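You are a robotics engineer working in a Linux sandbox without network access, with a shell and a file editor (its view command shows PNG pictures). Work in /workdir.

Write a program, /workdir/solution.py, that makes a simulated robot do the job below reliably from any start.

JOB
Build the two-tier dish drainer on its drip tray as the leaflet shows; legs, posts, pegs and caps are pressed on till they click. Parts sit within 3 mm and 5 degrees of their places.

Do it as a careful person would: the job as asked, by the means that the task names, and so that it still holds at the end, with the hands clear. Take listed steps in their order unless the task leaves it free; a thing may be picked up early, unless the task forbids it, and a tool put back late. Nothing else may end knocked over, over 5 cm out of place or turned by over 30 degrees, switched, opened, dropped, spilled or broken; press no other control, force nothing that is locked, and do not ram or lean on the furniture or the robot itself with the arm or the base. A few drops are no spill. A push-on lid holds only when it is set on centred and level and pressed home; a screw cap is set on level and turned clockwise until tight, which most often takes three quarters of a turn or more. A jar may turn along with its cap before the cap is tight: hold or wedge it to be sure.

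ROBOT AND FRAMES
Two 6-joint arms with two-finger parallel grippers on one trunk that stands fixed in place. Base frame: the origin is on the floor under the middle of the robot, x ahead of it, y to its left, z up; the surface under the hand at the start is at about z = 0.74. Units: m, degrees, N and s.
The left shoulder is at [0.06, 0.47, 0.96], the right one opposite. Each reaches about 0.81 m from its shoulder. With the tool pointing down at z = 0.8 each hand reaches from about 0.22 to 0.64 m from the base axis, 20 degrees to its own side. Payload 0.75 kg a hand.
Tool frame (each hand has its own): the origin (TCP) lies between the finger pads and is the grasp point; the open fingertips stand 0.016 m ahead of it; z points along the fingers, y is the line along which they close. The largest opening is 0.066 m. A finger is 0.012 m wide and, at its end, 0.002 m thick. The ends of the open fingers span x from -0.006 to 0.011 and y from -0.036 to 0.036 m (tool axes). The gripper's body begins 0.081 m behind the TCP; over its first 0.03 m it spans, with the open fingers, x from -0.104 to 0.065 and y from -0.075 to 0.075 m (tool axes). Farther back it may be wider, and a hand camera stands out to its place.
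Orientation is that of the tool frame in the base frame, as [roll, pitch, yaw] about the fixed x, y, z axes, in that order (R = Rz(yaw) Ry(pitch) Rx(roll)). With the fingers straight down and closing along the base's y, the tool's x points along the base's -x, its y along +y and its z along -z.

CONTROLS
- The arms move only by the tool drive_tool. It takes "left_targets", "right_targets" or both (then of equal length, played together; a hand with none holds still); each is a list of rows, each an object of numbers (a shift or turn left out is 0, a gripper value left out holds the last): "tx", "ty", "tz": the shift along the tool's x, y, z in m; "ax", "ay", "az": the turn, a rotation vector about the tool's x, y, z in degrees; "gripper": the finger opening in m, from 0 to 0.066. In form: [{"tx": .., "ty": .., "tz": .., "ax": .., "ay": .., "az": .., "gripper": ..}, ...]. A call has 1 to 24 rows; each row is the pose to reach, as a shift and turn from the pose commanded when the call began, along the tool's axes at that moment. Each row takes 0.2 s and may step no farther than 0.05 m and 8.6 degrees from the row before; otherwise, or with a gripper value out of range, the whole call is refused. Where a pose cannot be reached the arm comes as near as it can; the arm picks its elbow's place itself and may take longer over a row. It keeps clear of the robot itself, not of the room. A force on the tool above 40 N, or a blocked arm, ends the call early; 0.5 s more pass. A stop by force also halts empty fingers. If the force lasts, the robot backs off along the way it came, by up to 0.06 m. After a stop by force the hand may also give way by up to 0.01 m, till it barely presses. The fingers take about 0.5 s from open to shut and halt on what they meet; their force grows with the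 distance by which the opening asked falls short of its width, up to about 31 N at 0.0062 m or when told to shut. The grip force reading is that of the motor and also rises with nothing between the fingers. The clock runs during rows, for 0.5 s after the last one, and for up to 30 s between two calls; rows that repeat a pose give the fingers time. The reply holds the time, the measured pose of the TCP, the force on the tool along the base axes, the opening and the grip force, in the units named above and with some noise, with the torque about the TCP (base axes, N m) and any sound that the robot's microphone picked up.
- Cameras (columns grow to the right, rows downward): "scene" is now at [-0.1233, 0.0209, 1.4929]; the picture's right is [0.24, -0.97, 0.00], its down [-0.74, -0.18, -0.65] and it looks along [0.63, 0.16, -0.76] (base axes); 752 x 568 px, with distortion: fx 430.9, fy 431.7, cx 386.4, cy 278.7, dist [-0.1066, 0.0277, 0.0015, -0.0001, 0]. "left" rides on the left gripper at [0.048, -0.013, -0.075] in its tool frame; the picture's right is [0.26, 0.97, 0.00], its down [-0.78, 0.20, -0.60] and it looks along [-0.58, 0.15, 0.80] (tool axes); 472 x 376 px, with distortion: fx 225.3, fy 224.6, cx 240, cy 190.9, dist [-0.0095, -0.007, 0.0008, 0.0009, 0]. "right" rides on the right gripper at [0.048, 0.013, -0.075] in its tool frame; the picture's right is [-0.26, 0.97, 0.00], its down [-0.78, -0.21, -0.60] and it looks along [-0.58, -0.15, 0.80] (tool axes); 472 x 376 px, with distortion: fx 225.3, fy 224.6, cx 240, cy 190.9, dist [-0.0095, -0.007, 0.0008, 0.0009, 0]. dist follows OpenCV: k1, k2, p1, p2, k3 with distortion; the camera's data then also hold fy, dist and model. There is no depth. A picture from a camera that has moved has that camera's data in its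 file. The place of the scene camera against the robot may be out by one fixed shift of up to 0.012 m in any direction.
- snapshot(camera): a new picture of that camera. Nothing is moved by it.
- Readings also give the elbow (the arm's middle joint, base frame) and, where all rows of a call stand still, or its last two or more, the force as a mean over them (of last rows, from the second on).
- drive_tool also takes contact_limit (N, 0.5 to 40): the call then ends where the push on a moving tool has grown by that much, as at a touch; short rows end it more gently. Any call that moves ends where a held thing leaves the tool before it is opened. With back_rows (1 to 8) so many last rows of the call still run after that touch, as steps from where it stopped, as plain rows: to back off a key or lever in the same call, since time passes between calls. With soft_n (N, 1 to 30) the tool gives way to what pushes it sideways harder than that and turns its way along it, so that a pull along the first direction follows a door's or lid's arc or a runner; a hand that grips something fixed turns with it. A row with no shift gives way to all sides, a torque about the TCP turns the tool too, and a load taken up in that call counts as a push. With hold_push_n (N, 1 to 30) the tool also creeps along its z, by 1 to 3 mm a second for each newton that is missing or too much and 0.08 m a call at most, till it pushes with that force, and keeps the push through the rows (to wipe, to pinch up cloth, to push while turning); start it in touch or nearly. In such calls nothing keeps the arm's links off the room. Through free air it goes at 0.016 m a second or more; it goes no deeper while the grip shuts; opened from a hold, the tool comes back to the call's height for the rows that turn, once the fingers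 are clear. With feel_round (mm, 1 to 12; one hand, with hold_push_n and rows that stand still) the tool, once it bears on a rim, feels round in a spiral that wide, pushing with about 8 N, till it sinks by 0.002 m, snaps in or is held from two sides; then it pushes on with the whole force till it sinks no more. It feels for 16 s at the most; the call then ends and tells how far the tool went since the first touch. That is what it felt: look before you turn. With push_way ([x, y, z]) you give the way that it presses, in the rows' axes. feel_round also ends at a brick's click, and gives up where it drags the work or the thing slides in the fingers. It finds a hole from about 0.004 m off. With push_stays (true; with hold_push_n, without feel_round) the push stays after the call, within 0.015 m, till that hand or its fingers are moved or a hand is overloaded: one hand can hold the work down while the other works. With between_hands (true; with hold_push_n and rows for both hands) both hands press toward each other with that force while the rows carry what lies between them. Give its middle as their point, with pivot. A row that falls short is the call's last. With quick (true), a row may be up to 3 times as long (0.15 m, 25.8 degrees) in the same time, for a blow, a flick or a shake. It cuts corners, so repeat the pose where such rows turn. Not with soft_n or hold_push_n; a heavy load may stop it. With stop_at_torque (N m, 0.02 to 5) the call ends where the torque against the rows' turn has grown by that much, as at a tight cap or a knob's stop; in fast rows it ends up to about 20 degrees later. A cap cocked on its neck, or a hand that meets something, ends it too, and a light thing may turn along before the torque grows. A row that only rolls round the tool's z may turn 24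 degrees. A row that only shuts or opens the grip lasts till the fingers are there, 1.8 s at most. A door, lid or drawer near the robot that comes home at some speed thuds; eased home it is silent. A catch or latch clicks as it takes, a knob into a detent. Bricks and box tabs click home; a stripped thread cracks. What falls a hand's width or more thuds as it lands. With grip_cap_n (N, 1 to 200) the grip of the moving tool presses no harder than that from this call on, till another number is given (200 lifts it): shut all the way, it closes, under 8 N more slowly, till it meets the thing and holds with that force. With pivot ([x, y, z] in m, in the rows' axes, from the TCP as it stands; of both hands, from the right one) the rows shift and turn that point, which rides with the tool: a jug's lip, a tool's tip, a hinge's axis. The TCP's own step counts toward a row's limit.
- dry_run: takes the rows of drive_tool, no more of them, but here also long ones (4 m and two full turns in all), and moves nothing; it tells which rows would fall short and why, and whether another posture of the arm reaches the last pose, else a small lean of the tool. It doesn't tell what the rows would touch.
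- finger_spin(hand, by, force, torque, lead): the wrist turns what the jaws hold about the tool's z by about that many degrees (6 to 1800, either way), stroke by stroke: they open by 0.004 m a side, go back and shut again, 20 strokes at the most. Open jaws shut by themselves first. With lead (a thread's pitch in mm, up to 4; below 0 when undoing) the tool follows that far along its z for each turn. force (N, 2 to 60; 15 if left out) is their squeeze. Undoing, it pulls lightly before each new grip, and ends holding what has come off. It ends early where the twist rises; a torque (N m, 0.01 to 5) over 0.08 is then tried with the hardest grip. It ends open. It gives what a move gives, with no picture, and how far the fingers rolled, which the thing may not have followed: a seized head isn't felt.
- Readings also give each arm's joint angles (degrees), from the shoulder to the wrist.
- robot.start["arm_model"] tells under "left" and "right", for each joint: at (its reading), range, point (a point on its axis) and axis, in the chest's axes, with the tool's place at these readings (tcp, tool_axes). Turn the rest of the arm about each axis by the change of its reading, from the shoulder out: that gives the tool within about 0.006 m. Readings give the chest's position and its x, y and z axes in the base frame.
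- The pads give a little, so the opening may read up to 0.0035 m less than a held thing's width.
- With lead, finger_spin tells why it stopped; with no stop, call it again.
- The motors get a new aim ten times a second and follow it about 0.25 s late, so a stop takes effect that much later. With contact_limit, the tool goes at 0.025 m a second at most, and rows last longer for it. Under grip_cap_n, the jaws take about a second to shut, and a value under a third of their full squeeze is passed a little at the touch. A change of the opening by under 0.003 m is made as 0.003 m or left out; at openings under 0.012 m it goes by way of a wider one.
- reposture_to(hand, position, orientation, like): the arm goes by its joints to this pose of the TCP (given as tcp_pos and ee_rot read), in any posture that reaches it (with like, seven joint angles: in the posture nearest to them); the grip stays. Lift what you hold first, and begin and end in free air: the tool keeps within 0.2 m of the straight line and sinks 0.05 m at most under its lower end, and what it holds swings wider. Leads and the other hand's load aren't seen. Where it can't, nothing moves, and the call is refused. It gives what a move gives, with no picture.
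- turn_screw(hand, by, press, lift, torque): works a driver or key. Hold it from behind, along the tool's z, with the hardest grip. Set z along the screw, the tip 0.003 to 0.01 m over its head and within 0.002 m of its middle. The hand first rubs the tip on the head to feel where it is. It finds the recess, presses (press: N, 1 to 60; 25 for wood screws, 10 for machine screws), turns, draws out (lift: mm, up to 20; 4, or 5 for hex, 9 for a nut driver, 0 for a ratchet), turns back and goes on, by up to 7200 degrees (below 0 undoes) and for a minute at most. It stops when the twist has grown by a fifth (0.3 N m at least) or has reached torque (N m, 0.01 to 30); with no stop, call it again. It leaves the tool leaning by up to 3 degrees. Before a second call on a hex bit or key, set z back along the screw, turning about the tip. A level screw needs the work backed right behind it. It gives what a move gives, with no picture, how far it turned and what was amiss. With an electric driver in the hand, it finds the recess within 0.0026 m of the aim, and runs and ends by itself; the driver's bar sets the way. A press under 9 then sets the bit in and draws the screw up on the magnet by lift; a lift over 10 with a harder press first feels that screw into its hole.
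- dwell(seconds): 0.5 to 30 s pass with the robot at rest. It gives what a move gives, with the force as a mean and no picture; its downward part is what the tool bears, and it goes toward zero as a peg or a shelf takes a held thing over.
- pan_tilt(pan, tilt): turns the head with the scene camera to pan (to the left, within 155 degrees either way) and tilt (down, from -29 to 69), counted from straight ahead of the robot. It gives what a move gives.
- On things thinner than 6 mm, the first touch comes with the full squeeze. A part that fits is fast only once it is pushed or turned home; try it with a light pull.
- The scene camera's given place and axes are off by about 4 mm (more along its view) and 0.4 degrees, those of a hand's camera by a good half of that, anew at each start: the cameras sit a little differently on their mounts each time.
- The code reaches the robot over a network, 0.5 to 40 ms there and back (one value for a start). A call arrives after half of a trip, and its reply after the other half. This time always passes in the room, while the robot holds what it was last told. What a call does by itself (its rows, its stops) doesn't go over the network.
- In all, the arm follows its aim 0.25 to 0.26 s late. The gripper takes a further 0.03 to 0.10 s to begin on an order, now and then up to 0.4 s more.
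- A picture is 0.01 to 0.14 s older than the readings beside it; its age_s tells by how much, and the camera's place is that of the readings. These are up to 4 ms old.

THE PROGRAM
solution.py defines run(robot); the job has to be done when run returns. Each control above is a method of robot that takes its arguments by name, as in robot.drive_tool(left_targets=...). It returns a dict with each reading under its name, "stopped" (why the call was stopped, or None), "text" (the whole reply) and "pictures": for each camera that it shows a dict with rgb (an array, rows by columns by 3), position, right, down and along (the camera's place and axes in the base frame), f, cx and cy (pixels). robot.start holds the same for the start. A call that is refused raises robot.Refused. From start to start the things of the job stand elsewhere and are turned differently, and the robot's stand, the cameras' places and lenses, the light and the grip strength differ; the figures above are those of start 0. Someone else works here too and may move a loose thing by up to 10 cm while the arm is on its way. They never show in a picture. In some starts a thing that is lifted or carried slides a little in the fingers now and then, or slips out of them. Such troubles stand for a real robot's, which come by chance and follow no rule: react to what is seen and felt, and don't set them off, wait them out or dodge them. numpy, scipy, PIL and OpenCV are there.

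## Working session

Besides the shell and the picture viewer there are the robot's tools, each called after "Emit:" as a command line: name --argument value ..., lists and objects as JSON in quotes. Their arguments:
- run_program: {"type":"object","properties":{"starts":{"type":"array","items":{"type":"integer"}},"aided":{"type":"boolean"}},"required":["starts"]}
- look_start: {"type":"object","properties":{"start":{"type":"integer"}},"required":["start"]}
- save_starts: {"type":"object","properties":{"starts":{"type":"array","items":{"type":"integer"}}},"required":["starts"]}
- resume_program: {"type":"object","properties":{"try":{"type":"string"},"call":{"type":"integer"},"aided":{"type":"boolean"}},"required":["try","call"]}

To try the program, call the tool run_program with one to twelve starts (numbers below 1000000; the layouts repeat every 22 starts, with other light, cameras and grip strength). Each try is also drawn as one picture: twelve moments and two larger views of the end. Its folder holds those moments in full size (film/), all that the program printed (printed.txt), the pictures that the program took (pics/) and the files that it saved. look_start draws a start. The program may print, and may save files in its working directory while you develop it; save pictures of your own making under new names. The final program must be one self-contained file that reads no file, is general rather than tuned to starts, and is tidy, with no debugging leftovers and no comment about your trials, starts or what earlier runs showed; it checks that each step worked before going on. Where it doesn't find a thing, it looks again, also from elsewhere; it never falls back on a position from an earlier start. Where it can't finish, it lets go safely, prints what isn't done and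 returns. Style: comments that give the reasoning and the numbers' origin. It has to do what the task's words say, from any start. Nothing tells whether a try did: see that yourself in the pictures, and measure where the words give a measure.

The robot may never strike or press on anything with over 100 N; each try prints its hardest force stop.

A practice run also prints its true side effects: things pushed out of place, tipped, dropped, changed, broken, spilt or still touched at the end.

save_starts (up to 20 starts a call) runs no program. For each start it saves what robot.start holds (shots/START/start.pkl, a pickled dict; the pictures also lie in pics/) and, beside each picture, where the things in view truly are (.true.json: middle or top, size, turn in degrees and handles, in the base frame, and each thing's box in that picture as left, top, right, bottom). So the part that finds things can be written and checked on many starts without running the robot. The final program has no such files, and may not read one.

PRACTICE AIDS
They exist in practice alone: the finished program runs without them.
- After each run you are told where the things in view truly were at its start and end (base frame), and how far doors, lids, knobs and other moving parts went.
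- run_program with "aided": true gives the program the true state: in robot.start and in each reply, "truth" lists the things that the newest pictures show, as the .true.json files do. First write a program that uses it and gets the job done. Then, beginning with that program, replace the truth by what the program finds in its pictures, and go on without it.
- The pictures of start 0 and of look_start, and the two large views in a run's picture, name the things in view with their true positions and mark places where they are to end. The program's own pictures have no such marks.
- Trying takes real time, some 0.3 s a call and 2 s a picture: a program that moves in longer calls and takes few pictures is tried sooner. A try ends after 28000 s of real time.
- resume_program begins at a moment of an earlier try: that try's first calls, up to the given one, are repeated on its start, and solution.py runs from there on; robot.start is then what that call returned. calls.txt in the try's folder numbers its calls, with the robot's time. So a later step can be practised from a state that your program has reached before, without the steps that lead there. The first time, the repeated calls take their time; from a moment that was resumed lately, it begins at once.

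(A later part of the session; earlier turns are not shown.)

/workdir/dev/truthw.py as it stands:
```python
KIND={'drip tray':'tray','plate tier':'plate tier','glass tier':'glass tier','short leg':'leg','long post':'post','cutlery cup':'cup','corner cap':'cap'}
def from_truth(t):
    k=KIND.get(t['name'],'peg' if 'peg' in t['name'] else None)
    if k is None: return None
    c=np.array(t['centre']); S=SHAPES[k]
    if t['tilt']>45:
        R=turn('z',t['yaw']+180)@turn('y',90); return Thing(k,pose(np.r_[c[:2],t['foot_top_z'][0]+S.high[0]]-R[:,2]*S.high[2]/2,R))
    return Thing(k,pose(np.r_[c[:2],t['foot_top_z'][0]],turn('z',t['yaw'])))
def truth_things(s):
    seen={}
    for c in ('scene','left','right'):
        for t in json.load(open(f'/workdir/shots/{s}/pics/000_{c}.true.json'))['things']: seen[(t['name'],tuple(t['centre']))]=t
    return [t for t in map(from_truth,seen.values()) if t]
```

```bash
        # The far seats come first: the hands would have to reach them over the near parts.
        seats = sorted(self.open_seats(kind), key=lambda seat: -(tray @ seat)[0, 3])
        transfers = [Transfer(self.arms, world, thing) for thing in self.loose if thing.kind == kind]
        lasts = [holds(self.arms, world, kind, tray @ seat, kind in PRESSED) for seat in seats]
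        costs = np.array([[min((t.first + last).min(), t.first.min() + last.min() + 2 * REGRASP, 1e3)
                           for t in transfers] for last in lasts]).reshape(len(seats), -1)
        for j, t in enumerate(transfers):   # so do the parts that the others would shut in
            later = Transfer(self.arms, self.world_at(kind, filled=True), t.thing).first.min()
            costs[:, j] += np.arange(len(seats)) * (min(later, 20) - min(t.first.min(), 20))
        pairs = list(zip(*linear_sum_assignment(costs)))
        for i, j in pairs + [pair for pair in np.ndindex(costs.shape) if pair not in pairs]:
            moves = transfers[j].way(lasts[i])
            if moves:
                return self.move(transfers[j].thing, moves, seats[i])
        return False

    def make_room(self, kind):
        """Moves aside whatever keeps the hands from a part of this kind or from its seats; false if nothing does."""
        parts = [t for t in self.loose if t.kind == kind]
        seats = [self.calibration.tray @ seat for seat in self.open_seats(kind)]

        def access(world):
            return (sum(np.isfinite(holds(self.arms, world.without(t), kind, t.pose).min()) for t in parts)
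                    + sum(np.isfinite(holds(self.arms, world, kind, T, kind in PRESSED).min()) for T in seats))

        now = access(self.world)
        for thing in self.loose:
            rest = self.world.without(thing)
            if access(rest) > now:
                moves = Transfer(self.arms, self.world, thing).aside(self.world, lambda t: access(rest.plus([t])) > now)
                if moves:
                    return self.move(thing, moves)
        return False

    def advance(self, kind):
        """Makes one move toward the step with this kind of part."""
        self.idle += 1
        self.take_stock(Search(self.scene(0)))
        if not any(t.kind == kind for t in self.loose):
            self.survey()
            self.search_closely(8)
        if not (kind not in self.prepared and self.fetch_early(kind) or self.fit_next(kind)
                or self.fetch_early(kind) or self.make_room(kind)):
            self.loose, self.doubted = [t for t in self.loose if t.kind != kind], []   # they are to be found anew
            self.idle += 3
            raise Trouble(f"no {kind} can be brought to its seat")

    def recover(self):
        """From wherever the arms are: hands empty and out of the way, and everything found."""
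        for arm in self.arms:
            if arm.aim is None:
                arm.reset_aim()
            if arm.load is None and arm.reply[arm.name + "_finger_force"] > 8:
                arm.grip(min(arm.opening + 2 * CLEAR, WIDE))
            if arm.tool[2, 3] < TABLE + 0.27:   # the finished drainer is 0.24 m high
                arm.slide(arm.raised(arm.tool, HOVER))
            if arm.unsure:
                arm.reset_aim()
        self.survey()
        for arm in self.arms:
            if arm.load is not None:
                self.put_away(arm)
        if min(arm.views for arm in self.arms) < VIEWS:
            for arm in self.arms:
                self.calibrate(arm)
            self.loose = []   # with the scene camera calibrated too, everything is found better
            self.survey()
        if any(map(self.missing, STEPS)):
            self.search_closely(4)

    def undone(self):
        return {kind: len(self.open_seats(kind)) for kind in STEPS if self.open_seats(kind)}

    def work(self):
        for _ in range(TROUBLES):
            try:
                self.recover()
                while self.undone() and self.idle < MOVES:
                    self.advance(next(iter(self.undone())))
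                for arm in self.arms:
                    self.park(arm)
                return
            except (Trouble, self.robot.Refused) as trouble:
                print(f"Looking the work over: {trouble}")
E
python3 - <<'E'
import sys; sys.path.insert(0,'/workdir/dev')
from edit import edit
edit('src/i_plans.py',('''        """(cost, [(arm, grasp, place)]) to end in a hold with the costs `last`; place None is the goal."""''','''        """[(arm, grasp, place)] to end in a hold with the costs `last`, or None; place None is the goal."""'''),
("            return np.inf, None\n        if (self","            return None\n        if (self"),
("return (self.first + last).min(), [(","return [("),
(("        nodes, cost = cheapest",None),'''        nodes = cheapest(costs, check) or []
        return [(*self.hold((h - 2) % count), None if n == 1 else places[n - 2 - 2 * count][1])
                for h, n in zip(nodes[1::2], nodes[2::2])]
'''),
("        self.room = holds(arms, self.world, thing.kind, thing.pose)\n        self.first = self.own + self.room\n","        self.first = self.own + holds(arms, self.world, thing.kind, thing.pose)\n"))
edit('src/f_world.py',("            return way, total[1]\n    return None, np.inf","            return way\n    return None"),("way, _ = cheapest","way = cheapest"))
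edit('src/e_calibration.py',("self.head, self.place = np.split(self.values, [15, 30, 39])\n","self.head, self.place = np.split(self.values, [15, 30, 39])\n        arms[0].views = arms[1].views = 0\n"))
edit('src/d_arm.py',("        self.clicked = False\n","        self.source = None   # where that was taken from\n        self.clicked = False\n"))
edit('dev/harness.py',
(("wrapm(Job,'next_move'","wrapm(Eyes,'see_loose'"),'''wrapm(Job,'move',before=lambda s,t,m,seat=None:log('===== MOVE',t.kind,t.middle*1e3,'axis',t.pose[:3,2],' > '.join('%s lean %d at %s%s to %s'%(a.name,GRASPS[t.kind].leans[k],GRASPS[t.kind].points[k].astype(int).tolist(),'' if GRASPS[t.kind].firm[k] else ' tip','seat' if T is None else str(np.round(T[:3,3]*1e3).astype(int).tolist())+str(np.round(T[:3,2],1).tolist())) for a,k,T in m),'' if seat is None else seat[:3,3]*1e3))
wrapm(Hands,'twist',before=lambda s,a,t,tools:log('===== TWIST',a.name,t.kind,t.middle*1e3,'heading %.0f radial %.0f skew %.0f'%(heading(t.pose[:3,2]),heading(t.middle-a.origin),90-angle(tools[0][:3,1],UP))))
wrapm(Hands,'put_away',before=lambda s,a:log('===== PUT AWAY',a.load.kind))
wrapm(Eyes,'search_closely',before=lambda s,n:log('===== SEARCH',n))
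'''),
("log(' loose',t.middle*1e3,","log(' loose',t.middle*1e3,'hd %.0f lead %.2f'%(heading(t.pose[:3,2]),t.lead),"),
("after=lambda s,r,dt,a,v:log(' load open","after=lambda s,r,dt,a,v:PRESS[0] is None and log(' load open"),
("lambda s,r,dt,*a:log('stock %.0fs'%dt,{k:s.missing(k) for k in STEPS if s.missing(k)})","lambda s,r,dt,*a,**k:any(map(s.missing,STEPS)) and log('stock %.0fs'%dt,k,{k:s.missing(k) for k in STEPS if s.missing(k)})"),
("six(s.last_off),","LASTFIT[0],"),
("    return f\nView.fit","    LASTFIT[0]=six(inv(expected)@f.pose)\n    return f\nLASTFIT=[0]\nView.fit"),
(("wrapm(Hands,'press'","_find=Search"),'''wrapm(Hands,'feed',before=lambda s,a,T,tool:(PRESS.__setitem__(0,T),state(a,'start q %s'%a.q)),after=lambda s,r,dt,*a:r is None and (PRESS.__setitem__(0,None),log(' NOT FED')))
wrapm(Hands,'press',after=lambda s,r,dt,*a:(PRESS.__setitem__(0,None),log(' pressed',r)))
wrapm(Job,'recover',before=lambda s:PRESS.__setitem__(0,None))
def state(a,what):
    off=inv(PRESS[0])@a.tool@a.load.pose; log('  ',what,'at',off[:3,3]*1e3,'axis',off[:2,2]/DEG,'F',a.force,'open %.1f'%(a.opening*1e3))
wrapm(Hands,'push',after=lambda s,r,dt,a,T,tool,force:state(a,'push %s'%force))
'''),
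("return ((np.array(t['centre'])-thing.middle)*1e3,'tilt',t['tilt'],t['size'] if thing.kind=='peg' else '')","d=(np.array(t['centre'])-thing.middle)*1e3; return '%s tilt %d'%(d,t['tilt']) if length(d)<50 else None"),
("loose=[(t.kind,t.pose) for t in J.loose]","loose=[(t.kind,t.pose,t.lead) for t in J.loose]"),
("        prep=Job.prepare; first=[1]\n        J.prepare=","        prep=Job.recover; first=[1]\n        J.recover="),
("MOVES=[]","MOVELOG=[]"),("finally: MOVES.append","finally: MOVELOG.append"),("len(MOVES)%10==0 and pickle.dump(MOVES,","len(MOVELOG)%10==0 and pickle.dump(MOVELOG,"),
("    print('built'","    try:\n        if SPY.truth is not None and not J.undone(): J.travel(J.arms[0],J.viewpoints(J.arms[0],np.tile(J.drainer[-6].middle,(900,1)),np.random.default_rng(0))[0]); J.arms[0].look(); log('FINAL',[(t['name'],t['centre'],t['tilt']) for t in SPY.truth if t['tilt']]); J.park(J.arms[0])\n    except Exception as e: log('final',e)\n    print('built'"),
)
E
echo "exec(open('/workdir/dev/harness.py').read())" > solution.py; cd dev; python3 -c "import lib"; python3 -m pyflakes --version 2>&1 | head -1; ls /tmp/w*.pkl | wc -l
```

```text
nogit
python3.13: No module named pyflakes
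22
```

```bash
cd /workdir; ls; ls src dev; wc -l src/*; cat solution.py; cat dev/harness.py
```

```text
dev
pics
runs
shots
solution.py
src
start0
tools_truth.py
dev:
__pycache__
base.py
dims.py
e_peg.py
e_settle.py
edit.py
exp1.py
exp2.py
exp3.py
fitfinger.py
fitfinger2.py
harness.py
lib.py
models0.py
models1.py
models2.py
mont.py
old_j_hands.py
old_k_job.py
t1.py
t10.py
t11.py
t12.py
t13.py
t14.py
t15.py
t16.py
t17.py
t18.py
t18b.py
t19.py
t2.py
t20.py
t21.py
t22.py
t22b.py
t3.py
t4.py
t5.py
t6.py
t7.py
t8.py
t9.py
truthw.py

src:
a_geometry.py
b_shapes.py
c_vision.py
d_arm.py
e_calibration.py
f_world.py
g_grasps.py
h_search.py
i_plans.py
j_eyes.py
k_hands.py
l_job.py
   112 src/a_geometry.py
   199 src/b_shapes.py
   202 src/c_vision.py
   290 src/d_arm.py
    65 src/e_calibration.py
   120 src/f_world.py
    96 src/g_grasps.py
   237 src/h_search.py
   114 src/i_plans.py
   225 src/j_eyes.py
   200 src/k_hands.py
   150 src/l_job.py
  2010 total
exec(open('/workdir/dev/harness.py').read())
# dev only: logging around the real program
import glob,pickle,sys,time,json,traceback
for _f in sorted(glob.glob('/workdir/src/*.py')): exec(compile(open(_f).read(),_f,'exec'))
exec(open('/workdir/dev/truthw.py').read())
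np.set_printoptions(suppress=True,linewidth=200,precision=1); np.seterr(all='ignore')
LOG=open('log.txt','w'); FITS=[]
class Spy:
    def __init__(s,robot): s.r=robot; s.start=robot.start; s.Refused=robot.Refused; s.n=0; s.t=0; s.truth=robot.start.get('truth'); s.pic=None
    def __getattr__(s,name):
        f=getattr(s.r,name)
        def call(**k):
            r=f(**k); s.n+=1; s.t=r.get('time',s.t); s.last=r
            if r.get('pictures'): s.pic=list(r['pictures'].values())[0]; s.truth=r.get('truth')
            extra=[l for l in r['text'].split('\n') if "joints allow" not in l and not any(l.startswith(p) for p in("left_",'right_','time','chest','head'))]
            if name!='snapshot' and (r['stopped'] or len(extra)>0): log('   [%s] %s | %s'%(name,r['stopped'],' / '.join(extra)[:300]))
            return r
        return call
SPY=None
def log(*a):
    print('%3d %6.1f'%(SPY.n,SPY.t) if SPY else '',*a,file=LOG); LOG.flush()
def six(T): return to_six(T)/np.repeat([MM,DEG],3)
_fit=View.fit
def fit(self,parts,expected,spread,blockers=(),tries=8):
    t=time.process_time(); f=_fit(self,parts,expected,spread,blockers,tries); names={id(v):k for k,v in SHAPES.items()}
    pk=[(names.get(id(s)),T) for s,T in parts]; bk=[(names.get(id(s)),T) for s,T in blockers]
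    im=cv2.resize(self.rgb[...,::-1],None,fx=2,fy=2,interpolation=cv2.INTER_CUBIC)
    try:
        for u in self.project(apply(f.pose,self.visible(f.pose,parts,blockers,2.5)[:,:3])):
            x,y=np.round((u+.5)*2-.5).astype(int); im[y:y+1,x:x+1]=(0,0,255)
    except Exception as e: pass
    n=len(FITS); FITS.append(n); cv2.putText(im,'%d %s %.2f'%(n,pk[-1][0],f.share),(4,18),0,.6,(0,255,0),2); cv2.imwrite('fit%03d.jpg'%n,im,[cv2.IMWRITE_JPEG_QUALITY,92])
    pickle.dump(dict(pic=SPY.pic,pose=self.pose,free=self.free,parts=pk,blockers=bk,expected=expected,spread=spread,fit=f.pose),open('fit%03d.pkl'%n,'wb'))
    log('  fit',n,pk[-1][0],'share %.2f n %d'%(f.share,f.count),'off',six(inv(expected)@f.pose),'%.1fs'%(time.process_time()-t))
    LASTFIT[0]=six(inv(expected)@f.pose)
    return f
LASTFIT=[0]
View.fit=fit
_follow=Arm.follow; MOVELOG=[]
def follow(self,waypoints,opening=None,pace=1.0,push=None):
    b=(self.name,self.reading.copy(),self.aim.copy(),np.array(waypoints)-self.errors[:6],push,self.load.kind if self.load else None,SPY.t)
    try: _follow(self,waypoints,opening,pace,push)
    finally: MOVELOG.append(b+(self.reading.copy(),None if self.aim is None else self.aim.copy(),self.force.copy(),SPY.t)); len(MOVELOG)%10==0 and pickle.dump(MOVELOG,open('moves.pkl','wb'))
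Arm.follow=follow
def spy(robot):
    global SPY
    SPY=Spy(robot); return SPY

_print=print
def print(*a,**k):
    if 'file' in k: return _print(*a,**k)
    log('PRINT',*a); _print('%.0f'%SPY.t,*a)
def wrapm(cls,name,before=None,after=None):
    f=getattr(cls,name)
    def g(self,*a,**k):
        if before: before(self,*a,**k)
        t=time.process_time(); r=f(self,*a,**k)
        if after: after(self,r,time.process_time()-t,*a,**k)
        return r
    setattr(cls,name,g)
def true_near(thing):
    th=[t for t in (SPY.truth or []) if from_truth(t) and from_truth(t).kind==thing.kind]
    if not th: return None
    t=min(th,key=lambda t:length(np.array(t['centre'])-thing.middle)); d=(np.array(t['centre'])-thing.middle)*1e3; return '%s tilt %d'%(d,t['tilt']) if length(d)<50 else None
wrapm(Job,'move',before=lambda s,t,m,seat=None:log('===== MOVE',t.kind,t.middle*1e3,'axis',t.pose[:3,2],' > '.join('%s lean %d at %s%s to %s'%(a.name,GRASPS[t.kind].leans[k],GRASPS[t.kind].points[k].astype(int).tolist(),'' if GRASPS[t.kind].firm[k] else ' tip','seat' if T is None else str(np.round(T[:3,3]*1e3).astype(int).tolist())+str(np.round(T[:3,2],1).tolist())) for a,k,T in m),'' if seat is None else seat[:3,3]*1e3))
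wrapm(Hands,'twist',before=lambda s,a,t,tools:log('===== TWIST',a.name,t.kind,t.middle*1e3,'heading %.0f radial %.0f skew %.0f'%(heading(t.pose[:3,2]),heading(t.middle-a.origin),90-angle(tools[0][:3,1],UP))))
wrapm(Hands,'put_away',before=lambda s,a:log('===== PUT AWAY',a.load.kind))
wrapm(Eyes,'search_closely',before=lambda s,n:log('===== SEARCH',n))
wrapm(Eyes,'see_loose',after=lambda s,r,dt,a,t:log(' loose',t.middle*1e3,'hd %.0f lead %.2f'%(heading(t.pose[:3,2]),t.lead),'truth-',true_near(t)))
wrapm(Eyes,'see_load',after=lambda s,r,dt,a,v:PRESS[0] is None and log(' load open %.1f'%(a.opening*1e3),'F %.0f'%a.reply[a.name+'_finger_force'],'truth-',true_near(Thing(a.load.kind,a.tool@a.load.pose))))
wrapm(Eyes,'calibrate',after=lambda s,r,dt,a:log('errors',a.errors[:6],a.errors[6:9]*1e3,a.errors[9:12]/DEG,a.errors[12:]*1e3))
wrapm(Eyes,'take_stock',after=lambda s,r,dt,*a,**k:any(map(s.missing,STEPS)) and log('stock %.0fs'%dt,k,{k:s.missing(k) for k in STEPS if s.missing(k)}))
wrapm(Hands,'close_on',after=lambda s,r,dt,a,*x:log(' closed %.1f'%(a.opening*1e3),'off',six(inv(r)@a.tool),'q',a.q))
wrapm(Hands,'check_seat',after=lambda s,r,dt,a:log(' SEAT',s.built[-1].kind,LASTFIT[0],'truth-',true_near(s.drainer[-1])))
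PRESS=[None]
wrapm(Hands,'feed',before=lambda s,a,T,tool:(PRESS.__setitem__(0,T),state(a,'start q %s'%a.q)),after=lambda s,r,dt,*a:r is None and (PRESS.__setitem__(0,None),log(' NOT FED')))
wrapm(Hands,'press',after=lambda s,r,dt,*a:(PRESS.__setitem__(0,None),log(' pressed',r)))
wrapm(Job,'recover',before=lambda s:PRESS.__setitem__(0,None))
def state(a,what):
    off=inv(PRESS[0])@a.tool@a.load.pose; log('  ',what,'at',off[:3,3]*1e3,'axis',off[:2,2]/DEG,'F',a.force,'open %.1f'%(a.opening*1e3))
wrapm(Hands,'push',after=lambda s,r,dt,a,T,tool,force:state(a,'push %s'%force))
_find=Search.find
def find(self,*a,**k):
    View.fit=_fit
    try: return _find(self,*a,**k)
    finally: View.fit=fit
Search.find=find
def save_state(J):
    seats=[(k,[i for i,x in enumerate(STEPS[k]) if x is b.pose][0]) if b.kind!='tray' else None for b in J.built for k in [b.kind]]
    d=dict(job={k:v for k,v in J.__dict__.items() if k not in('robot','arms','calibration','built','loose','doubted','clutter')},
      arms=[{k:v for k,v in a.__dict__.items() if k not in('robot','errors','load')} for a in J.arms],values=J.calibration.values,spread=J.calibration.spread,seats=seats,
      loose=[(t.kind,t.pose,t.lead) for t in J.loose],clutter=J.clutter.__dict__,t=SPY.t)
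    for a in d['arms']: a['reply']={k:v for k,v in a['reply'].items() if k!='pictures'}
    d['clutter']={k:(v.astype(np.float16) if v.dtype==float else v) for k,v in d['clutter'].items()}
    pickle.dump(d,open('state%d.pkl'%SPY.n,'wb')); log('STATE',SPY.n)
def load_state(J,path):
    d=pickle.load(open(path,'rb')); J.__dict__.update(d['job']); J.calibration.values[:]=d['values']; J.calibration.spread=d['spread']
    for a,x in zip(J.arms,d['arms']): a.__dict__.update(x)
    J.built=[Thing('tray',np.eye(4)) if x is None else Thing(x[0],STEPS[x[0]][x[1]]) for x in d['seats']]; J.loose=[Thing(*x) for x in d['loose']]
    J.clutter=Clutter.__new__(Clutter); J.clutter.__dict__.update({k:(v.astype(float) if v.dtype==np.float16 else v) for k,v in d['clutter'].items()})
wrapm(Job,'advance',before=lambda s,k:save_state(s))
def run(robot):
    J=Job(spy(robot))
    if robot.start['time']>1:
        path=open('/workdir/dev/resume.txt').read().strip(); load_state(J,path); SPY.n=int(path.split('state')[-1][:-4]); log('resumed',path,robot.start['time'])
        prep=Job.recover; first=[1]
        J.recover=lambda:first.pop() if first else prep(J)
    try: J.work()
    except BaseException: log(traceback.format_exc()); print('CRASH',traceback.format_exc()[-300:])
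    try:
        if SPY.truth is not None and not J.undone(): J.travel(J.arms[0],J.viewpoints(J.arms[0],np.tile(J.drainer[-6].middle,(900,1)),np.random.default_rng(0))[0]); J.arms[0].look(); log('FINAL',[(t['name'],t['centre'],t['tilt']) for t in SPY.truth if t['tilt']]); J.park(J.arms[0])
    except Exception as e: log('final',e)
    print('built',len(J.built)-1,'of 18, cpu %.0f'%time.process_time())
```

```bash
cd /workdir; cat src/a_geometry.py src/b_shapes.py
```

```text
import itertools
from collections import defaultdict

import cv2
import numpy as np
from scipy import ndimage
from scipy.linalg import block_diag
from scipy.optimize import linear_sum_assignment
from scipy.sparse.csgraph import dijkstra
from scipy.spatial import ConvexHull, cKDTree
from scipy.spatial.transform import Rotation

MM = 0.001
DEG = np.pi / 180
UP = np.array([0.0, 0.0, 1.0])
TABLE = 0.74


# ---------------------------------------------------------------- poses (4 x 4, single or stacked)

def length(v):
    return np.linalg.norm(v, axis=-1)


def unit(v):
    return np.asarray(v, float) / np.maximum(length(v), 1e-12)[..., None]


def turn(axis, degrees):
    """Rotation matrix about "x", "y" or "z"."""
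    c, s = np.cos(np.multiply(degrees, DEG)), np.sin(np.multiply(degrees, DEG))
    i, j, k = {"x": (0, 1, 2), "y": (1, 2, 0), "z": (2, 0, 1)}[axis]
    R = np.zeros(np.shape(c) + (3, 3))
    R[..., i, i], R[..., j, j], R[..., k, k], R[..., j, k], R[..., k, j] = 1, c, c, -s, s
    return R


def pose(p=(0, 0, 0), R=np.eye(3)):
    T = np.zeros(np.broadcast_shapes(np.shape(p)[:-1], np.shape(R)[:-2]) + (4, 4))
    T[..., :3, :3], T[..., :3, 3], T[..., 3, 3] = R, p, 1
    return T


def inv(T):
    R = np.swapaxes(T[..., :3, :3], -1, -2)
    return pose(-(R @ T[..., :3, 3:])[..., 0], R)


def apply(T, points):
    moved = np.asarray(points, float) @ np.swapaxes(T[..., :3, :3], -1, -2)
    return moved + (T[..., :3, 3] if np.ndim(points) == 1 else T[..., None, :3, 3])


def shifted(T, by):
    return pose(T[..., :3, 3] + by, T[..., :3, :3])


def from_six(v):
    """Pose from a shift and a rotation vector (radians)."""
    return pose(v[:3], cv2.Rodrigues(np.array(v[3:], float))[0])


def to_six(T):
    return np.concatenate([T[..., :3, 3], Rotation.from_matrix(T[..., :3, :3]).as_rotvec()], -1)


def cross_matrix(v):
    return np.cross(np.eye(3), v)


def carry(T):
    """Turns a small motion (six numbers) in the axes of T into the same motion in the outer axes."""
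    R = T[:3, :3]
    return np.block([[R, cross_matrix(T[:3, 3]) @ R], [np.zeros((3, 3)), R]])


def spread_of(shift, degrees, T=np.eye(4)):
    """Covariance of a small motion with these deviations about the origin and in the axes of T."""
    sizes = np.r_[np.broadcast_to(shift, 3), np.broadcast_to(degrees, 3) * DEG]
    return carry(T) @ np.diag(sizes ** 2) @ carry(T).T


def heading(v):
    return np.arctan2(v[..., 1], v[..., 0]) / DEG


def level(degrees):
    """Level unit vector with this heading."""
    return turn("z", degrees)[..., 0]


def wrap(degrees, period=360):
    return (degrees + period / 2) % period - period / 2


def angle(a, b):
    return np.arccos(np.clip((unit(a) * unit(b)).sum(-1), -1, 1)) / DEG


def swing(a, b):
    """The shortest rotation that takes direction a to direction b."""
    return from_six(np.r_[0, 0, 0, unit(np.cross(a, b)) * angle(a, b) * DEG])[:3, :3]


def between(A, B, shares):
    """Poses on the straight way from A to B."""
    step = to_six(inv(A) @ B)
    return np.array([A @ from_six(s * step) for s in shares])


def grid(*axes):
    return np.array(list(itertools.product(*axes)), float)
# ---------------------------------------------------------------- shapes

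class Shape:
    """A rigid thing, made of straight edges, bodies of revolution about z and boxes (given in mm).

    lines: (from, to, wall, dark). Where a level face meets an upright one, `wall` is the
        upright one's normal and `dark` is -1 if it lies below the edge, +1 if above: lit from
        above it is the darker one, which tells an edge from its parallel neighbours.
    rounds: (x, y, profile), the profile a list of (radius, z) that runs up the outside.
    boxes: (low corner, high corner); they hide what lies behind them, and are in the way.
    """

    def __init__(self, lines=(), rounds=(), boxes=()):
        self.lines = [(np.array(a) * MM, np.array(b) * MM, np.array(wall), dark) for a, b, wall, dark in lines]
        self.rounds = [(np.array([x, y, 0.0]) * MM, np.array(p, float) * MM) for x, y, p in rounds]
        self.boxes = np.array(boxes, float).reshape(-1, 2, 3) * MM
        # Each rising piece of a profile as (x, y, least radius, from z, to z, greatest radius).
        self.drums = np.array([(c[0], c[1], min(a[0], b[0]), a[1], b[1], max(a[0], b[0])) for c, p in self.rounds
                               for a, b in zip(p, p[1:]) if b[1] > a[1]]).reshape(-1, 6)
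        ring = level(np.arange(0, 360, 30))
        self.pieces = [grid(*box.T) for box in self.boxes] + [
            np.vstack([c + r * ring + z * UP for r, z in p[i:i + 2]])
            for c, p in self.rounds for i in range(len(p) - 1) if p[i + 1, 1] > p[i, 1]]
        self.corners = np.vstack(self.pieces)
        self.low, self.high = self.corners.min(0), self.corners.max(0)

    def distance(self, points):
        """How far these points are from the shape; negative inside."""
        x, y, z = points.T[:, None]
        (x0, y0, z0), (x1, y1, z1) = self.boxes.transpose(1, 2, 0)[..., None]
        cx, cy, _, foot, top, radius = self.drums.T[..., None]
        nearest = np.full(len(points), np.inf)
        for out in ([np.maximum(x0 - x, x - x1), np.maximum(y0 - y, y - y1), np.maximum(z0 - z, z - z1)],
                    [np.hypot(x - cx, y - cy) - radius, np.maximum(foot - z, z - top)]):
            gap = np.sqrt(sum(np.maximum(o, 0) ** 2 for o in out)) + np.minimum(np.max(out, 0), 0)
            nearest = np.minimum(nearest, gap.min(0, initial=np.inf))
        return nearest

    def edges(self, eye, focal, spacing, upright):
        """Rows (point, tangent, way to the dark side or 0), about `spacing` pixels apart."""
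        rows = [np.zeros((0, 9))]

        def straight(a, b, dark=0):
            way, middle = b - a, (a + b) / 2 - eye
            far, size = np.sqrt(middle @ middle), np.sqrt(way @ way)
            across = np.sqrt(max(size ** 2 - (way @ middle / far) ** 2, 0))
            n = int(min(across * focal / max(far, 0.05) / spacing + 0.5, 70))
            if n:
                rows.append(np.c_[a + (np.arange(n)[:, None] + 0.5) / n * way,
                                  np.tile(np.r_[way / size, 0, 0, dark], (n, 1))])

        for a, b, wall, dark in self.lines:
            straight(a, b, dark * (wall @ (eye - a) > 0 and eye[2] > a[2]))
        for centre, profile in self.rounds:
            e = eye - centre
            run = np.diff(profile, axis=0)
            normal = unit(run[:, ::-1] * (1, -1))
            reach = np.hypot(e[0], e[1])
            # A face is seen where normal_r * reach * cos(bearing) exceeds this.
            limit = normal[:, 0] * profile[:-1, 0] + normal[:, 1] * (profile[:-1, 1] - e[2])
            for i in range(len(run)):
                if abs(limit[i]) < normal[i, 0] * reach:
                    for side in (1, -1):
                        out = level(heading(e) + side * np.arccos(limit[i] / normal[i, 0] / reach) / DEG)
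                        straight(*(centre + r * out + z * UP for r, z in profile[i:i + 2]))
            for i in range(1, len(run)):
                r, z = profile[i]
                far = max(np.hypot(reach, e[2] - z), 0.03)
                n = int(np.clip(2 * np.pi * r * focal / far / spacing * 1.3, 8, 80))
                a = np.arange(n) * 2 * np.pi / n
                out, zero = np.c_[np.cos(a), np.sin(a), np.zeros(n)], np.zeros(n)
                below, above = (normal[k, 0] * (out @ e) > limit[k] for k in (i - 1, i))
                crease = below & above & (normal[i - 1] @ normal[i] < 0.6)
                dark = upright * crease * (run[i, 1] if normal[i, 1] < normal[i - 1, 1] else -run[i - 1, 1])
                ring = np.c_[centre + r * out + z * UP, -out[:, 1], out[:, 0], zero, zero, zero, np.sign(dark)]
                rows.append(ring[(below != above) | crease])
        return np.vstack(rows)

    def hides(self, eye, points, grow=-0.3 * MM):
        """Which of these points lie behind the shape (or inside it), seen from the eye."""
        ray = points - eye
        ray[np.abs(ray) < 1e-9] = 1e-9
        hidden = np.zeros(len(points), bool)
        if len(self.boxes):
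            a = (self.boxes[:, None, 0] - grow - eye) / ray
            b = (self.boxes[:, None, 1] + grow - eye) / ray
            enter, leave = np.minimum(a, b).max(2), np.maximum(a, b).min(2)
            hidden |= ((enter < leave) & (enter < 1) & (leave > 0)).any(0)
        if len(self.drums):
            off = eye[:2] - self.drums[:, :2]
            qa, qb = (ray[:, :2] ** 2).sum(1), off @ ray[:, :2].T
            root = qb ** 2 - qa * ((off ** 2).sum(1) - (self.drums[:, 2] + grow) ** 2)[:, None]
            half = np.sqrt(np.maximum(root, 0))
            a = (self.drums[:, 3:4] - grow - eye[2]) / ray[:, 2]
            b = (self.drums[:, 4:5] + grow - eye[2]) / ray[:, 2]
            enter = np.maximum((-qb - half) / qa, np.minimum(a, b))
            leave = np.minimum((half - qb) / qa, np.maximum(a, b))
            hidden |= ((enter < leave) & (enter < 1) & (leave > 0)).any(0)
        return hidden


def skin(pieces, spacing):
    """Points about `spacing` apart on the faces of convex pieces, with their corners first."""
    points = [piece[ConvexHull(piece).vertices] for piece in pieces]
    for piece in pieces:
        for triangle in piece[ConvexHull(piece).simplices]:
            n = int(length(triangle - np.roll(triangle, 1, 0)).max() / spacing * 1.5) + 1
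            points.append(np.array([(i, j, n - i - j) for i in range(n + 1) for j in range(n + 1 - i)]) / n @ triangle)
    points = np.vstack(points)
    tree, kept = cKDTree(points), np.ones(len(points), bool)
    for i in range(len(points)):
        if kept[i]:
            kept[[k for k in tree.query_ball_point(points[i], 0.75 * spacing) if k != i]] = False
    return points[kept]


def rectangle(x, y, z, outward=1, dark=0, gap=0):
    """The edges of a level rectangle, on walls that face outward (1) or inward (-1), less its corners."""
    corners = np.array([(x, y, z), (-x, y, z), (-x, -y, z), (x, -y, z)], float)
    return [(a + gap * unit(b - a), b - gap * unit(b - a), outward * np.cross(b - a, UP), dark)
            for a, b in zip(corners, np.roll(corners, -1, 0))]


def walls(x, y, thick, z0, z1):
    """Four walls round a rectangle whose outer half sizes are x and y."""
    return [((-x, y - thick, z0), (x, y, z1)), ((-x, -y, z0), (x, thick - y, z1)),
            ((x - thick, -y, z0), (x, y, z1)), ((-x, -y, z0), (thick - x, y, z1))]


def spigot(radius, z0, z1, chamfer=1.4):
    return [(radius, z0), (radius, z1 - chamfer), (radius - chamfer, z1), (0, z1)]


# ---------------------------------------------------------------- the kit
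# Sizes in mm, measured by fitting these outlines to close-up pictures of the parts. Every part
# has its origin in the middle of its underside and z up as it stands in the finished drainer.

CORNERS = grid((-110, 110), (-65, 65))
RACK_X, RING_X = -35.0, 124.8          # middle of the rack and of the cup's ring along the tray
TRAY_FLOOR, STUD_SEAT = 5.9, 10.0
LEG_RISE, TIER_RISE, POST_RISE = 30.0, 29.9, 95.1   # from a part's underside to the seat of the next
PEG_PITCH, PEG_SEAT = 65.8, 6.4
WALL_X, WALL_Y, WALL_TOP = 112.8, 67.8, 26.7        # a tier's walls, to their middle


def tray_shape():
    x, y, wall, top = 165.2, 86.0, 2.8, 16.6
    lines = (rectangle(x, y, top, 1, -1) + rectangle(x - wall, y - wall, top, -1, -1) + rectangle(x, y, 2.7)
             + rectangle(x - wall, y - wall, TRAY_FLOOR, -1, 1))
    stud = [(15, TRAY_FLOOR), (11.9, TRAY_FLOOR), (11.9, STUD_SEAT)] + spigot(5.8, STUD_SEAT, 22.2)
    ring = [(35, TRAY_FLOOR), (30.1, TRAY_FLOOR), (30.1, 18.4), (25.5, 18.4), (25.5, TRAY_FLOOR)]
    return Shape(lines, [(RACK_X + a, b, stud) for a, b in CORNERS] + [(RING_X, 0, ring)],
                 walls(x, y, wall, 0, top) + [((-x, -y, 0), (x, y, TRAY_FLOOR))])


def tier_shape(ribbed):
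    """A frame with a sleeve at each corner, nine slats and a centre strip; ribs or three studs on it."""
    half, floor, slat, strip = 1.6, 4.15, 4.75, 12.8
    x, y, slats = WALL_X + half, WALL_Y + half, np.arange(-88, 89, 22)
    lines = (rectangle(x, y, WALL_TOP, 1, -1, 17) + rectangle(x, y, 0.3, gap=17)
             + rectangle(x - 2 * half, y - 2 * half, WALL_TOP, -1, -1, 14))
    boxes = walls(x, y, 2 * half, 0, WALL_TOP) + [((-x, -strip, 0), (x, strip, floor))]
    rounds = [(a, b, [(0, 0), (13, 0), (13, TIER_RISE)] + spigot(5.7, TIER_RISE, 42.2, 0.9)) for a, b in CORNERS]
    for a, b in zip(np.r_[2 * half - x, slats + slat], np.r_[slats - slat, x - 2 * half]):
        lines += [((a, s * strip, floor), (b, s * strip, floor), (0, s, 0), -1) for s in (1, -1)]
    for at in slats:
        boxes.append(((at - slat, -y, 0), (at + slat, y, floor)))
        for s, t in grid((1, -1), (1, -1)):
            lines.append(((at + s * slat, t * strip, floor), (at + s * slat, t * 66, floor), (s, 0, 0), -1))
        if ribbed:
            boxes += [((at - 1.45, -wide, floor), (at + 1.45, wide, top)) for wide, top in ((28, 22), (34, 13))]
            for s in (1, -1):
                foot, top = np.array([at + s * 1.45, 39.6, floor]), np.array([at + s * 1.45, 27.8, 22])
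                other = np.array([1, -1, 1])
                lines += [(a, b, (s, 0, 0), dark) for a, b, dark in (
                    (top, top * other, -1), (foot, foot * other, 1), (foot, top, 0), (foot * other, top * other, 0))]
    if not ribbed:
        stud = [(12.8, floor), (11.8, floor), (11.8, PEG_SEAT)] + spigot(4.4, PEG_SEAT, 17.6, 0.9)
        rounds += [(k * PEG_PITCH, 0, stud) for k in (-1, 0, 1)]
    return Shape(lines, rounds, boxes)


def turned(profile):
    return Shape(rounds=[(0, 0, profile)])


def tube(rise):
    """A leg or post: a socket below, a spigot above."""
    return turned([(6.1, 3), (6.1, 0), (10.35, 0), (10.35, rise)] + spigot(5.8, rise, rise + 12.1))


SHAPES = {
    "tray": tray_shape(), "plate tier": tier_shape(True), "glass tier": tier_shape(False),
    "leg": tube(LEG_RISE), "post": tube(POST_RISE),
    "cup": turned([(0, 0), (23.6, 0), (25.4, 42), (27.2, 85), (25.0, 85), (24.0, 65)]),
    "peg": turned([(4.7, 3), (4.7, 0), (11.25, 0), (11.25, 12), (9.35, 37), (7.45, 61.7), (6.7, 64.6), (4.8, 67),
                   (2.5, 68.1), (0, 68.5)]),
    "cap": turned([(0, 0), (12.05, 0), (12.05, 13), (11.3, 17), (7.8, 19.6), (4, 20.7), (0, 21)]),
}
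```

```bash
cd /workdir; cat src/c_vision.py src/e_calibration.py
```

```text
# ---------------------------------------------------------------- pictures

TURN_WEIGHT = 11.0   # ten degrees between two edges' directions count as two pixels between them


class View:
    """One picture with its lens; all geometry in it is in the camera's own frame."""

    def __init__(self, picture):
        self.rgb = np.ascontiguousarray(picture["rgb"], np.uint8)
        self.focal = np.array([picture["f"], picture.get("fy", picture["f"])])
        self.centre = np.array([picture["cx"], picture["cy"]])
        self.lens = np.array(picture.get("dist", np.zeros(5)), float)
        u, _, v = np.linalg.svd(np.array([picture[k] for k in ("right", "down", "along")], float).T)
        self.pose = pose(picture["position"], u @ v)
        self.free = np.ones(self.rgb.shape[:2], np.uint8)
        self.tree = None

    def project(self, points):
        x, y = np.moveaxis(points[..., :2] / np.maximum(points[..., 2:], 1e-3), -1, 0)
        r = np.minimum(x * x + y * y, 3.0)
        k1, k2, p1, p2, k3 = self.lens
        bend = 1 + r * (k1 + r * (k2 + r * k3))
        return np.stack([x * bend + 2 * p1 * x * y + p2 * (r + 2 * x * x),
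                         y * bend + 2 * p2 * x * y + p1 * (r + 2 * y * y)], -1) * self.focal + self.centre

    def rays(self, pixels):
        K = np.array([[self.focal[0], 0, self.centre[0]], [0, self.focal[1], self.centre[1]], [0, 0, 1]])
        xy = cv2.undistortPoints(np.array(pixels, float).reshape(-1, 1, 2), K, self.lens)[:, 0]
        return np.c_[xy, np.ones(len(xy))]

    def on_level(self, pixels, z):
        """Where these pixels lie (base frame) if they are at height z."""
        rays = self.rays(pixels) @ self.pose[:3, :3].T
        return self.pose[:3, 3] + rays * (z - self.pose[2, 3]) / np.minimum(rays[:, 2:], -1e-3)

    def cover(self, points, margin=3):
        """Marks the convex body with these corners as hiding what is behind it."""
        points = points[points[:, 2] > 0.004]
        if len(points) > 2:
            hull = cv2.convexHull(np.clip(self.project(points), -3000, 3000).round().astype(np.int32))
            cv2.fillConvexPoly(self.free, hull, 0)
            cv2.polylines(self.free, [hull], True, 0, 2 * margin)

    def shows(self, points):
        u, v = self.project(points).round().astype(int).T
        rows, columns = self.free.shape
        inside = (points[:, 2] > 0.01) & (u > 2) & (v > 2) & (u < columns - 3) & (v < rows - 3)
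        return inside & (self.free[np.clip(v, 0, rows - 1), np.clip(u, 0, columns - 1)] > 0)

    def find_edges(self):
        """Edge points to a fraction of a pixel, indexed by place and direction."""
        if self.tree is not None:
            return
        # The root lifts the dark tones, in which legs and fingers differ.
        image = cv2.GaussianBlur(255 * (self.rgb.astype(np.float32) / 255) ** 0.75, (0, 0), 0.8)
        gx, gy = (cv2.Scharr(image, cv2.CV_32F, *d) / 32 for d in ((1, 0), (0, 1)))
        xx, xy, yy = (gx * gx).mean(2), (gx * gy).mean(2), (gy * gy).mean(2)
        way = 0.5 * np.arctan2(2 * xy, xx - yy)
        size = np.sqrt(0.5 * (xx + yy + np.hypot(xx - yy, 2 * xy)))
        noise = max(float(np.percentile(size, 25)), 0.35)
        dx, dy = (np.int16(64 * size * f(way)) for f in (np.cos, np.sin))
        v, u = np.nonzero(cv2.Canny(dx, dy, 64 * 2.2 * noise, 64 * 4.5 * noise, L2gradient=True))
        way = way[v, u]
        normal = np.c_[np.cos(way), np.sin(way)]
        before, after = (ndimage.map_coordinates(size, [v + s * normal[:, 1], u + s * normal[:, 0]], order=1)
                         for s in (-1, 1))
        peak = 0.5 * (before - after) / np.minimum(before + after - 2 * size[v, u], -1e-6)
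        self.edge_at = np.c_[u, v] + np.clip(peak, -0.7, 0.7)[:, None] * normal
        brighter = normal[:, 0] * gx[v, u].sum(1) + normal[:, 1] * gy[v, u].sum(1)
        self.edge_normal, self.edge_size = normal * np.where(brighter < 0, -1, 1)[:, None], size[v, u]
        self.tree = cKDTree(np.c_[self.edge_at, TURN_WEIGHT * self.edge_normal])
        # For 16 directions: how near each pixel is to a clear edge of that direction (0 to 1).
        way = np.arctan2(self.edge_normal[:, 1], self.edge_normal[:, 0]) / DEG
        self.near = np.zeros((16,) + self.free.shape, np.float32)
        for k in range(16):
            chosen = np.abs(wrap(way - 22.5 * k)) < 18
            self.near[k, v[chosen], u[chosen]] = np.minimum(self.edge_size[chosen] / 5, 1)
            self.near[k] = cv2.GaussianBlur(cv2.dilate(self.near[k], np.ones((3, 3), np.uint8)), (0, 0), 1.2)

    def visible(self, T, parts, blockers=(), spacing=4.0):
        """The edges to be seen of parts [(shape, pose in the frame T)], in that frame.

        blockers: (shape, pose in the camera's frame) of other things that may be in the way.
        """
        found = []
        for shape, where in parts:
            upright = (self.pose @ T @ where)[2, 2] > 0.9
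            rows = shape.edges(inv(T @ where)[:3, 3], self.focal[0], spacing, upright)
            found.append(np.c_[apply(where, rows[:, :3]), rows[:, 3:6] @ where[:3, :3].T,
                               rows[:, 6:] @ where[:3, :3].T])
        found = np.vstack(found)
        found = found[self.shows(apply(T, found[:, :3]))]
        for shape, where, grow in ([(s, T @ w, -0.3 * MM) for s, w in parts]
                                   + [(s, w, 1.5 * MM) for s, w in blockers]):
            back = inv(where)
            found = found[~shape.hides(back[:3, 3], apply(back @ T, found[:, :3]), grow)]
        return found

    def outline(self, T, edges):
        """Pixels of these edges, their normals (to the bright side), and where that side is known."""
        pixels, ahead, dark = (self.project(apply(T, edges[:, :3] + step))
                               for step in (0, 1e-4 * edges[:, 3:6], 1e-4 * edges[:, 6:]))
        normal = unit((ahead - pixels)[:, ::-1] * (1, -1) + 1e-12)
        side = ((dark - pixels) * normal).sum(1)
        return pixels, normal * np.where(side > 0, -1, 1)[:, None], side != 0

    def match(self, T, edges, within):
        """For each edge point the distance to the picture's nearest like edge, and its slope by T."""
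        pixels, normal, sided = self.outline(T, edges)
        (gap, index), (other_gap, other) = (
            self.tree.query(np.c_[pixels, s * TURN_WEIGHT * normal], distance_upper_bound=within + 2.5)
            for s in (1, -1))
        swap = ~sided & (other_gap < gap)
        found = np.isfinite(gap) | swap
        index = np.where(found, np.where(swap, other, index), 0)
        error = np.where(found, ((self.edge_at[index] - pixels) * normal).sum(1), 1e3)
        seen = apply(T, edges[:, :3])
        pull = normal * self.focal / seen[:, 2:]
        pull = np.c_[pull, -(pull * seen[:, :2]).sum(1) / seen[:, 2]] @ T[:3, :3]
        return error, np.c_[pull, np.cross(edges[:, :3], pull)]

    def settle(self, T, edges, prior, widths):
        """Gauss-Newton on the edges' distances, with a Tukey weight that narrows step by step."""
        expected, stiffness = prior
        for width in widths:
            error, slope = self.match(T, edges, width)
            weight = np.maximum(1 - (error / width) ** 2, 0) ** 2
            # Neighbouring points err alike, so each counts as if it were good to 1 pixel only.
            known = (slope.T * weight) @ slope
            step = np.linalg.solve(known + stiffness, slope.T @ (weight * error)
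                                   - stiffness @ to_six(inv(expected) @ T))
            T = T @ from_six(step)
        return T, known, np.exp(-0.5 * (error / 0.8) ** 2).mean()

    def fit(self, parts, expected, spread, blockers=(), tries=8):
        """Fits the pose of parts in the camera's frame to the picture's edges.

        spread: covariance of the shift and turn by which `expected` may be off, in its own axes.
        """
        self.find_edges()
        spread = np.diag(np.square(spread)) if np.ndim(spread) == 1 else spread
        prior = (expected, np.linalg.inv(spread))
        edges, spacing = self.visible(expected, parts, blockers), 3.0
        if len(edges) < 50:   # a small or distant thing
            edges, spacing = self.visible(expected, parts, blockers, 1.5), 1.5
        if len(edges) < 12:
            return Fit(expected, np.zeros((6, 6)), 0.0, len(edges))
        few = edges[::max(1, len(edges) // 200)]

        def tried(start, widths):
            T, _, share = self.settle(start, few, prior, widths)
            off = to_six(inv(expected) @ T)
            return share - 0.003 * off @ prior[1] @ off, T

        best = max((tried(T, (8, 6, 5, 4, 3, 2.5, 2, 2)) for T in self.guesses(expected, spread, few, tries)),
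                   key=lambda b: b[0])
        # A fit may hang on a neighbouring edge: shake it along the ways that it is least sure of.
        root = np.linalg.cholesky(spread)
        slope = self.match(best[1], few, 2)[1] @ root
        sizes, ways = np.linalg.eigh(slope.T @ slope / len(few))
        for size, way in zip(sizes, ways.T):
            if np.sqrt(max(size, 0)) > 0.8:
                shake = root @ way * 2.2 / np.sqrt(size)
                best = max([best] + [tried(best[1] @ from_six(s * shake), (3, 3, 2.5, 2, 2)) for s in (1, -1)],
                           key=lambda b: b[0])
        T = best[1]
        for widths in ((3, 2.5, 2), (2, 1.6, 1.6, 1.6)):
            edges = self.visible(T, parts, blockers, spacing)
            if len(edges) < 12:
                return Fit(expected, np.zeros((6, 6)), 0.0, len(edges))
            T, known, share = self.settle(T, edges, prior, widths)
        return Fit(T, known, share, len(edges))

    def guesses(self, expected, spread, edges, count):
        """Starting poses: the likeliest ways to be off, each scored by the edges that it meets."""
        pixels, normal, sided = self.outline(expected, edges)
        root = np.linalg.cholesky(spread)
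        moves = np.array([self.project(apply(expected @ from_six(1e-2 * v), edges[:, :3])) - pixels
                          for v in root.T]) * 1e2
        ways, sizes, _ = np.linalg.svd(moves.reshape(6, -1) / np.sqrt(len(edges)), full_matrices=False)
        # A grid about 3 pixels fine, out to 3 standard deviations, along the four main ways.
        fine = max(3.0, (np.prod(np.maximum(6 * sizes[:4], 3.0)) / 6000) ** 0.25)
        axes = [np.arange(-int(3 * s / fine), int(3 * s / fine) + 1) * fine / s for s in sizes[:4]]
        grid = np.array(list(itertools.product(*axes))) @ ways[:, :4].T
        grid = grid[np.linalg.norm(grid, axis=1) < 3.3]
        moved = pixels + (grid @ moves.reshape(6, -1)).reshape(len(grid), -1, 2)
        u, v = (np.clip(moved[..., k].round().astype(int), 0, self.free.shape[1 - k] - 1) for k in (0, 1))
        way = np.round(np.arctan2(normal[:, 1], normal[:, 0]) / np.pi * 8).astype(int) % 16
        near = np.maximum(self.near[way, v, u], self.near[(way + 8) % 16, v, u] * ~sided)
        chosen = []
        for i in np.argsort(0.004 * (grid ** 2).sum(1) - near.mean(1))[:200]:
            if len(chosen) < count and all(np.abs(moved[i] - moved[k]).mean() > 2.0 for k in chosen):
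                chosen.append(i)
        return [expected] + [expected @ from_six(root @ grid[i]) for i in chosen]


class Fit:
    """A fitted pose, the information the picture gave on it, and the share found of `count` edge points."""

    def __init__(self, T, known, share, count):
        self.pose, self.known, self.share, self.count = T, known, share, count
# ---------------------------------------------------------------- calibration

VIEWS = 7   # so many pictures of the tray bring an arm's errors down to about 1 mm and 0.2 degrees


class Calibration:
    """A Kalman filter on all that the readings get wrong, fed with pictures of the tray.

    The tray is large, rigid and within reach of both arms, so it serves as the target that ties
    both hand cameras and the scene camera together. The deviations are those the robot's
    description gives; most of the hands' 2 to 6 degrees are constant offsets of the joints.
    """

    def __init__(self, arms):
        arm = np.r_[2, 1, 1, 3, 2, 2, [2.5 * MM] * 3, [0.3 * DEG] * 3, 6 * MM, 5 * MM, 3 * MM]
        head = np.r_[4 * MM, 4 * MM, 6 * MM, [0.4 * DEG] * 3, [6 * MM] * 3]
        self.sizes = np.r_[arm, arm, head, 0.03, 0.03, 5]
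        self.values, self.spread = np.zeros(len(self.sizes)), np.diag(self.sizes ** 2)
        arms[0].errors, arms[1].errors, self.head, self.place = np.split(self.values, [15, 30, 39])
        arms[0].views = arms[1].views = 0

    @property
    def tray(self):
        return pose((*self.place[:2], TABLE), turn("z", self.place[2]))

    def loosen_tray(self, shift, degrees):
        self.spread[-3:, -3:] += np.diag([shift, shift, degrees]) ** 2

    def scene_camera(self, given):
        return shifted(given @ from_six(self.head[:6]), self.head[6:])

    def slope(self, function):
        """A pose that depends on the unknowns, and how it moves (in its own axes) with each of them."""
        T, moved = function(), []
        for i, size in enumerate(self.sizes):
            self.values[i] += 1e-3 * size
            moved.append(function())
            self.values[i] -= 1e-3 * size
        return T, to_six(inv(T) @ np.array(moved)).T / (1e-3 * self.sizes)

    def expect(self, camera, play):
        """The tray as `camera()` should see it, its slope, and the covariance of the whole guess."""
        T, slope = self.slope(lambda: inv(camera()) @ self.tray)
        return T, slope, slope @ self.spread @ slope.T + play

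    def play(self, tool):
        """What constant offsets leave unexplained, about the tool and in the tray's axes."""
        return spread_of(0.7 * MM, 0.17, inv(self.tray) @ tool)

    def surprise(self, camera, play, fit, update=False):
        """Chi-square of a fit of the tray against the filter; with `update` the filter takes it in."""
        before = self.values.copy()
        weight = fit.known @ np.linalg.inv(np.eye(6) + play @ fit.known)
        for _ in range(3):
            T, slope = self.slope(lambda: inv(camera()) @ self.tray)
            miss = to_six(inv(T) @ fit.pose) + slope @ (self.values - before)
            trust = weight @ np.linalg.inv(np.eye(6) + slope @ self.spread @ slope.T @ weight)
            gain = self.spread @ slope.T @ trust
            self.values[:] = before + gain @ miss
        if update:
            self.spread = self.spread - gain @ slope @ self.spread
            self.spread = (self.spread + self.spread.T) / 2
        else:
            self.values[:] = before
        return miss @ trust @ miss
```

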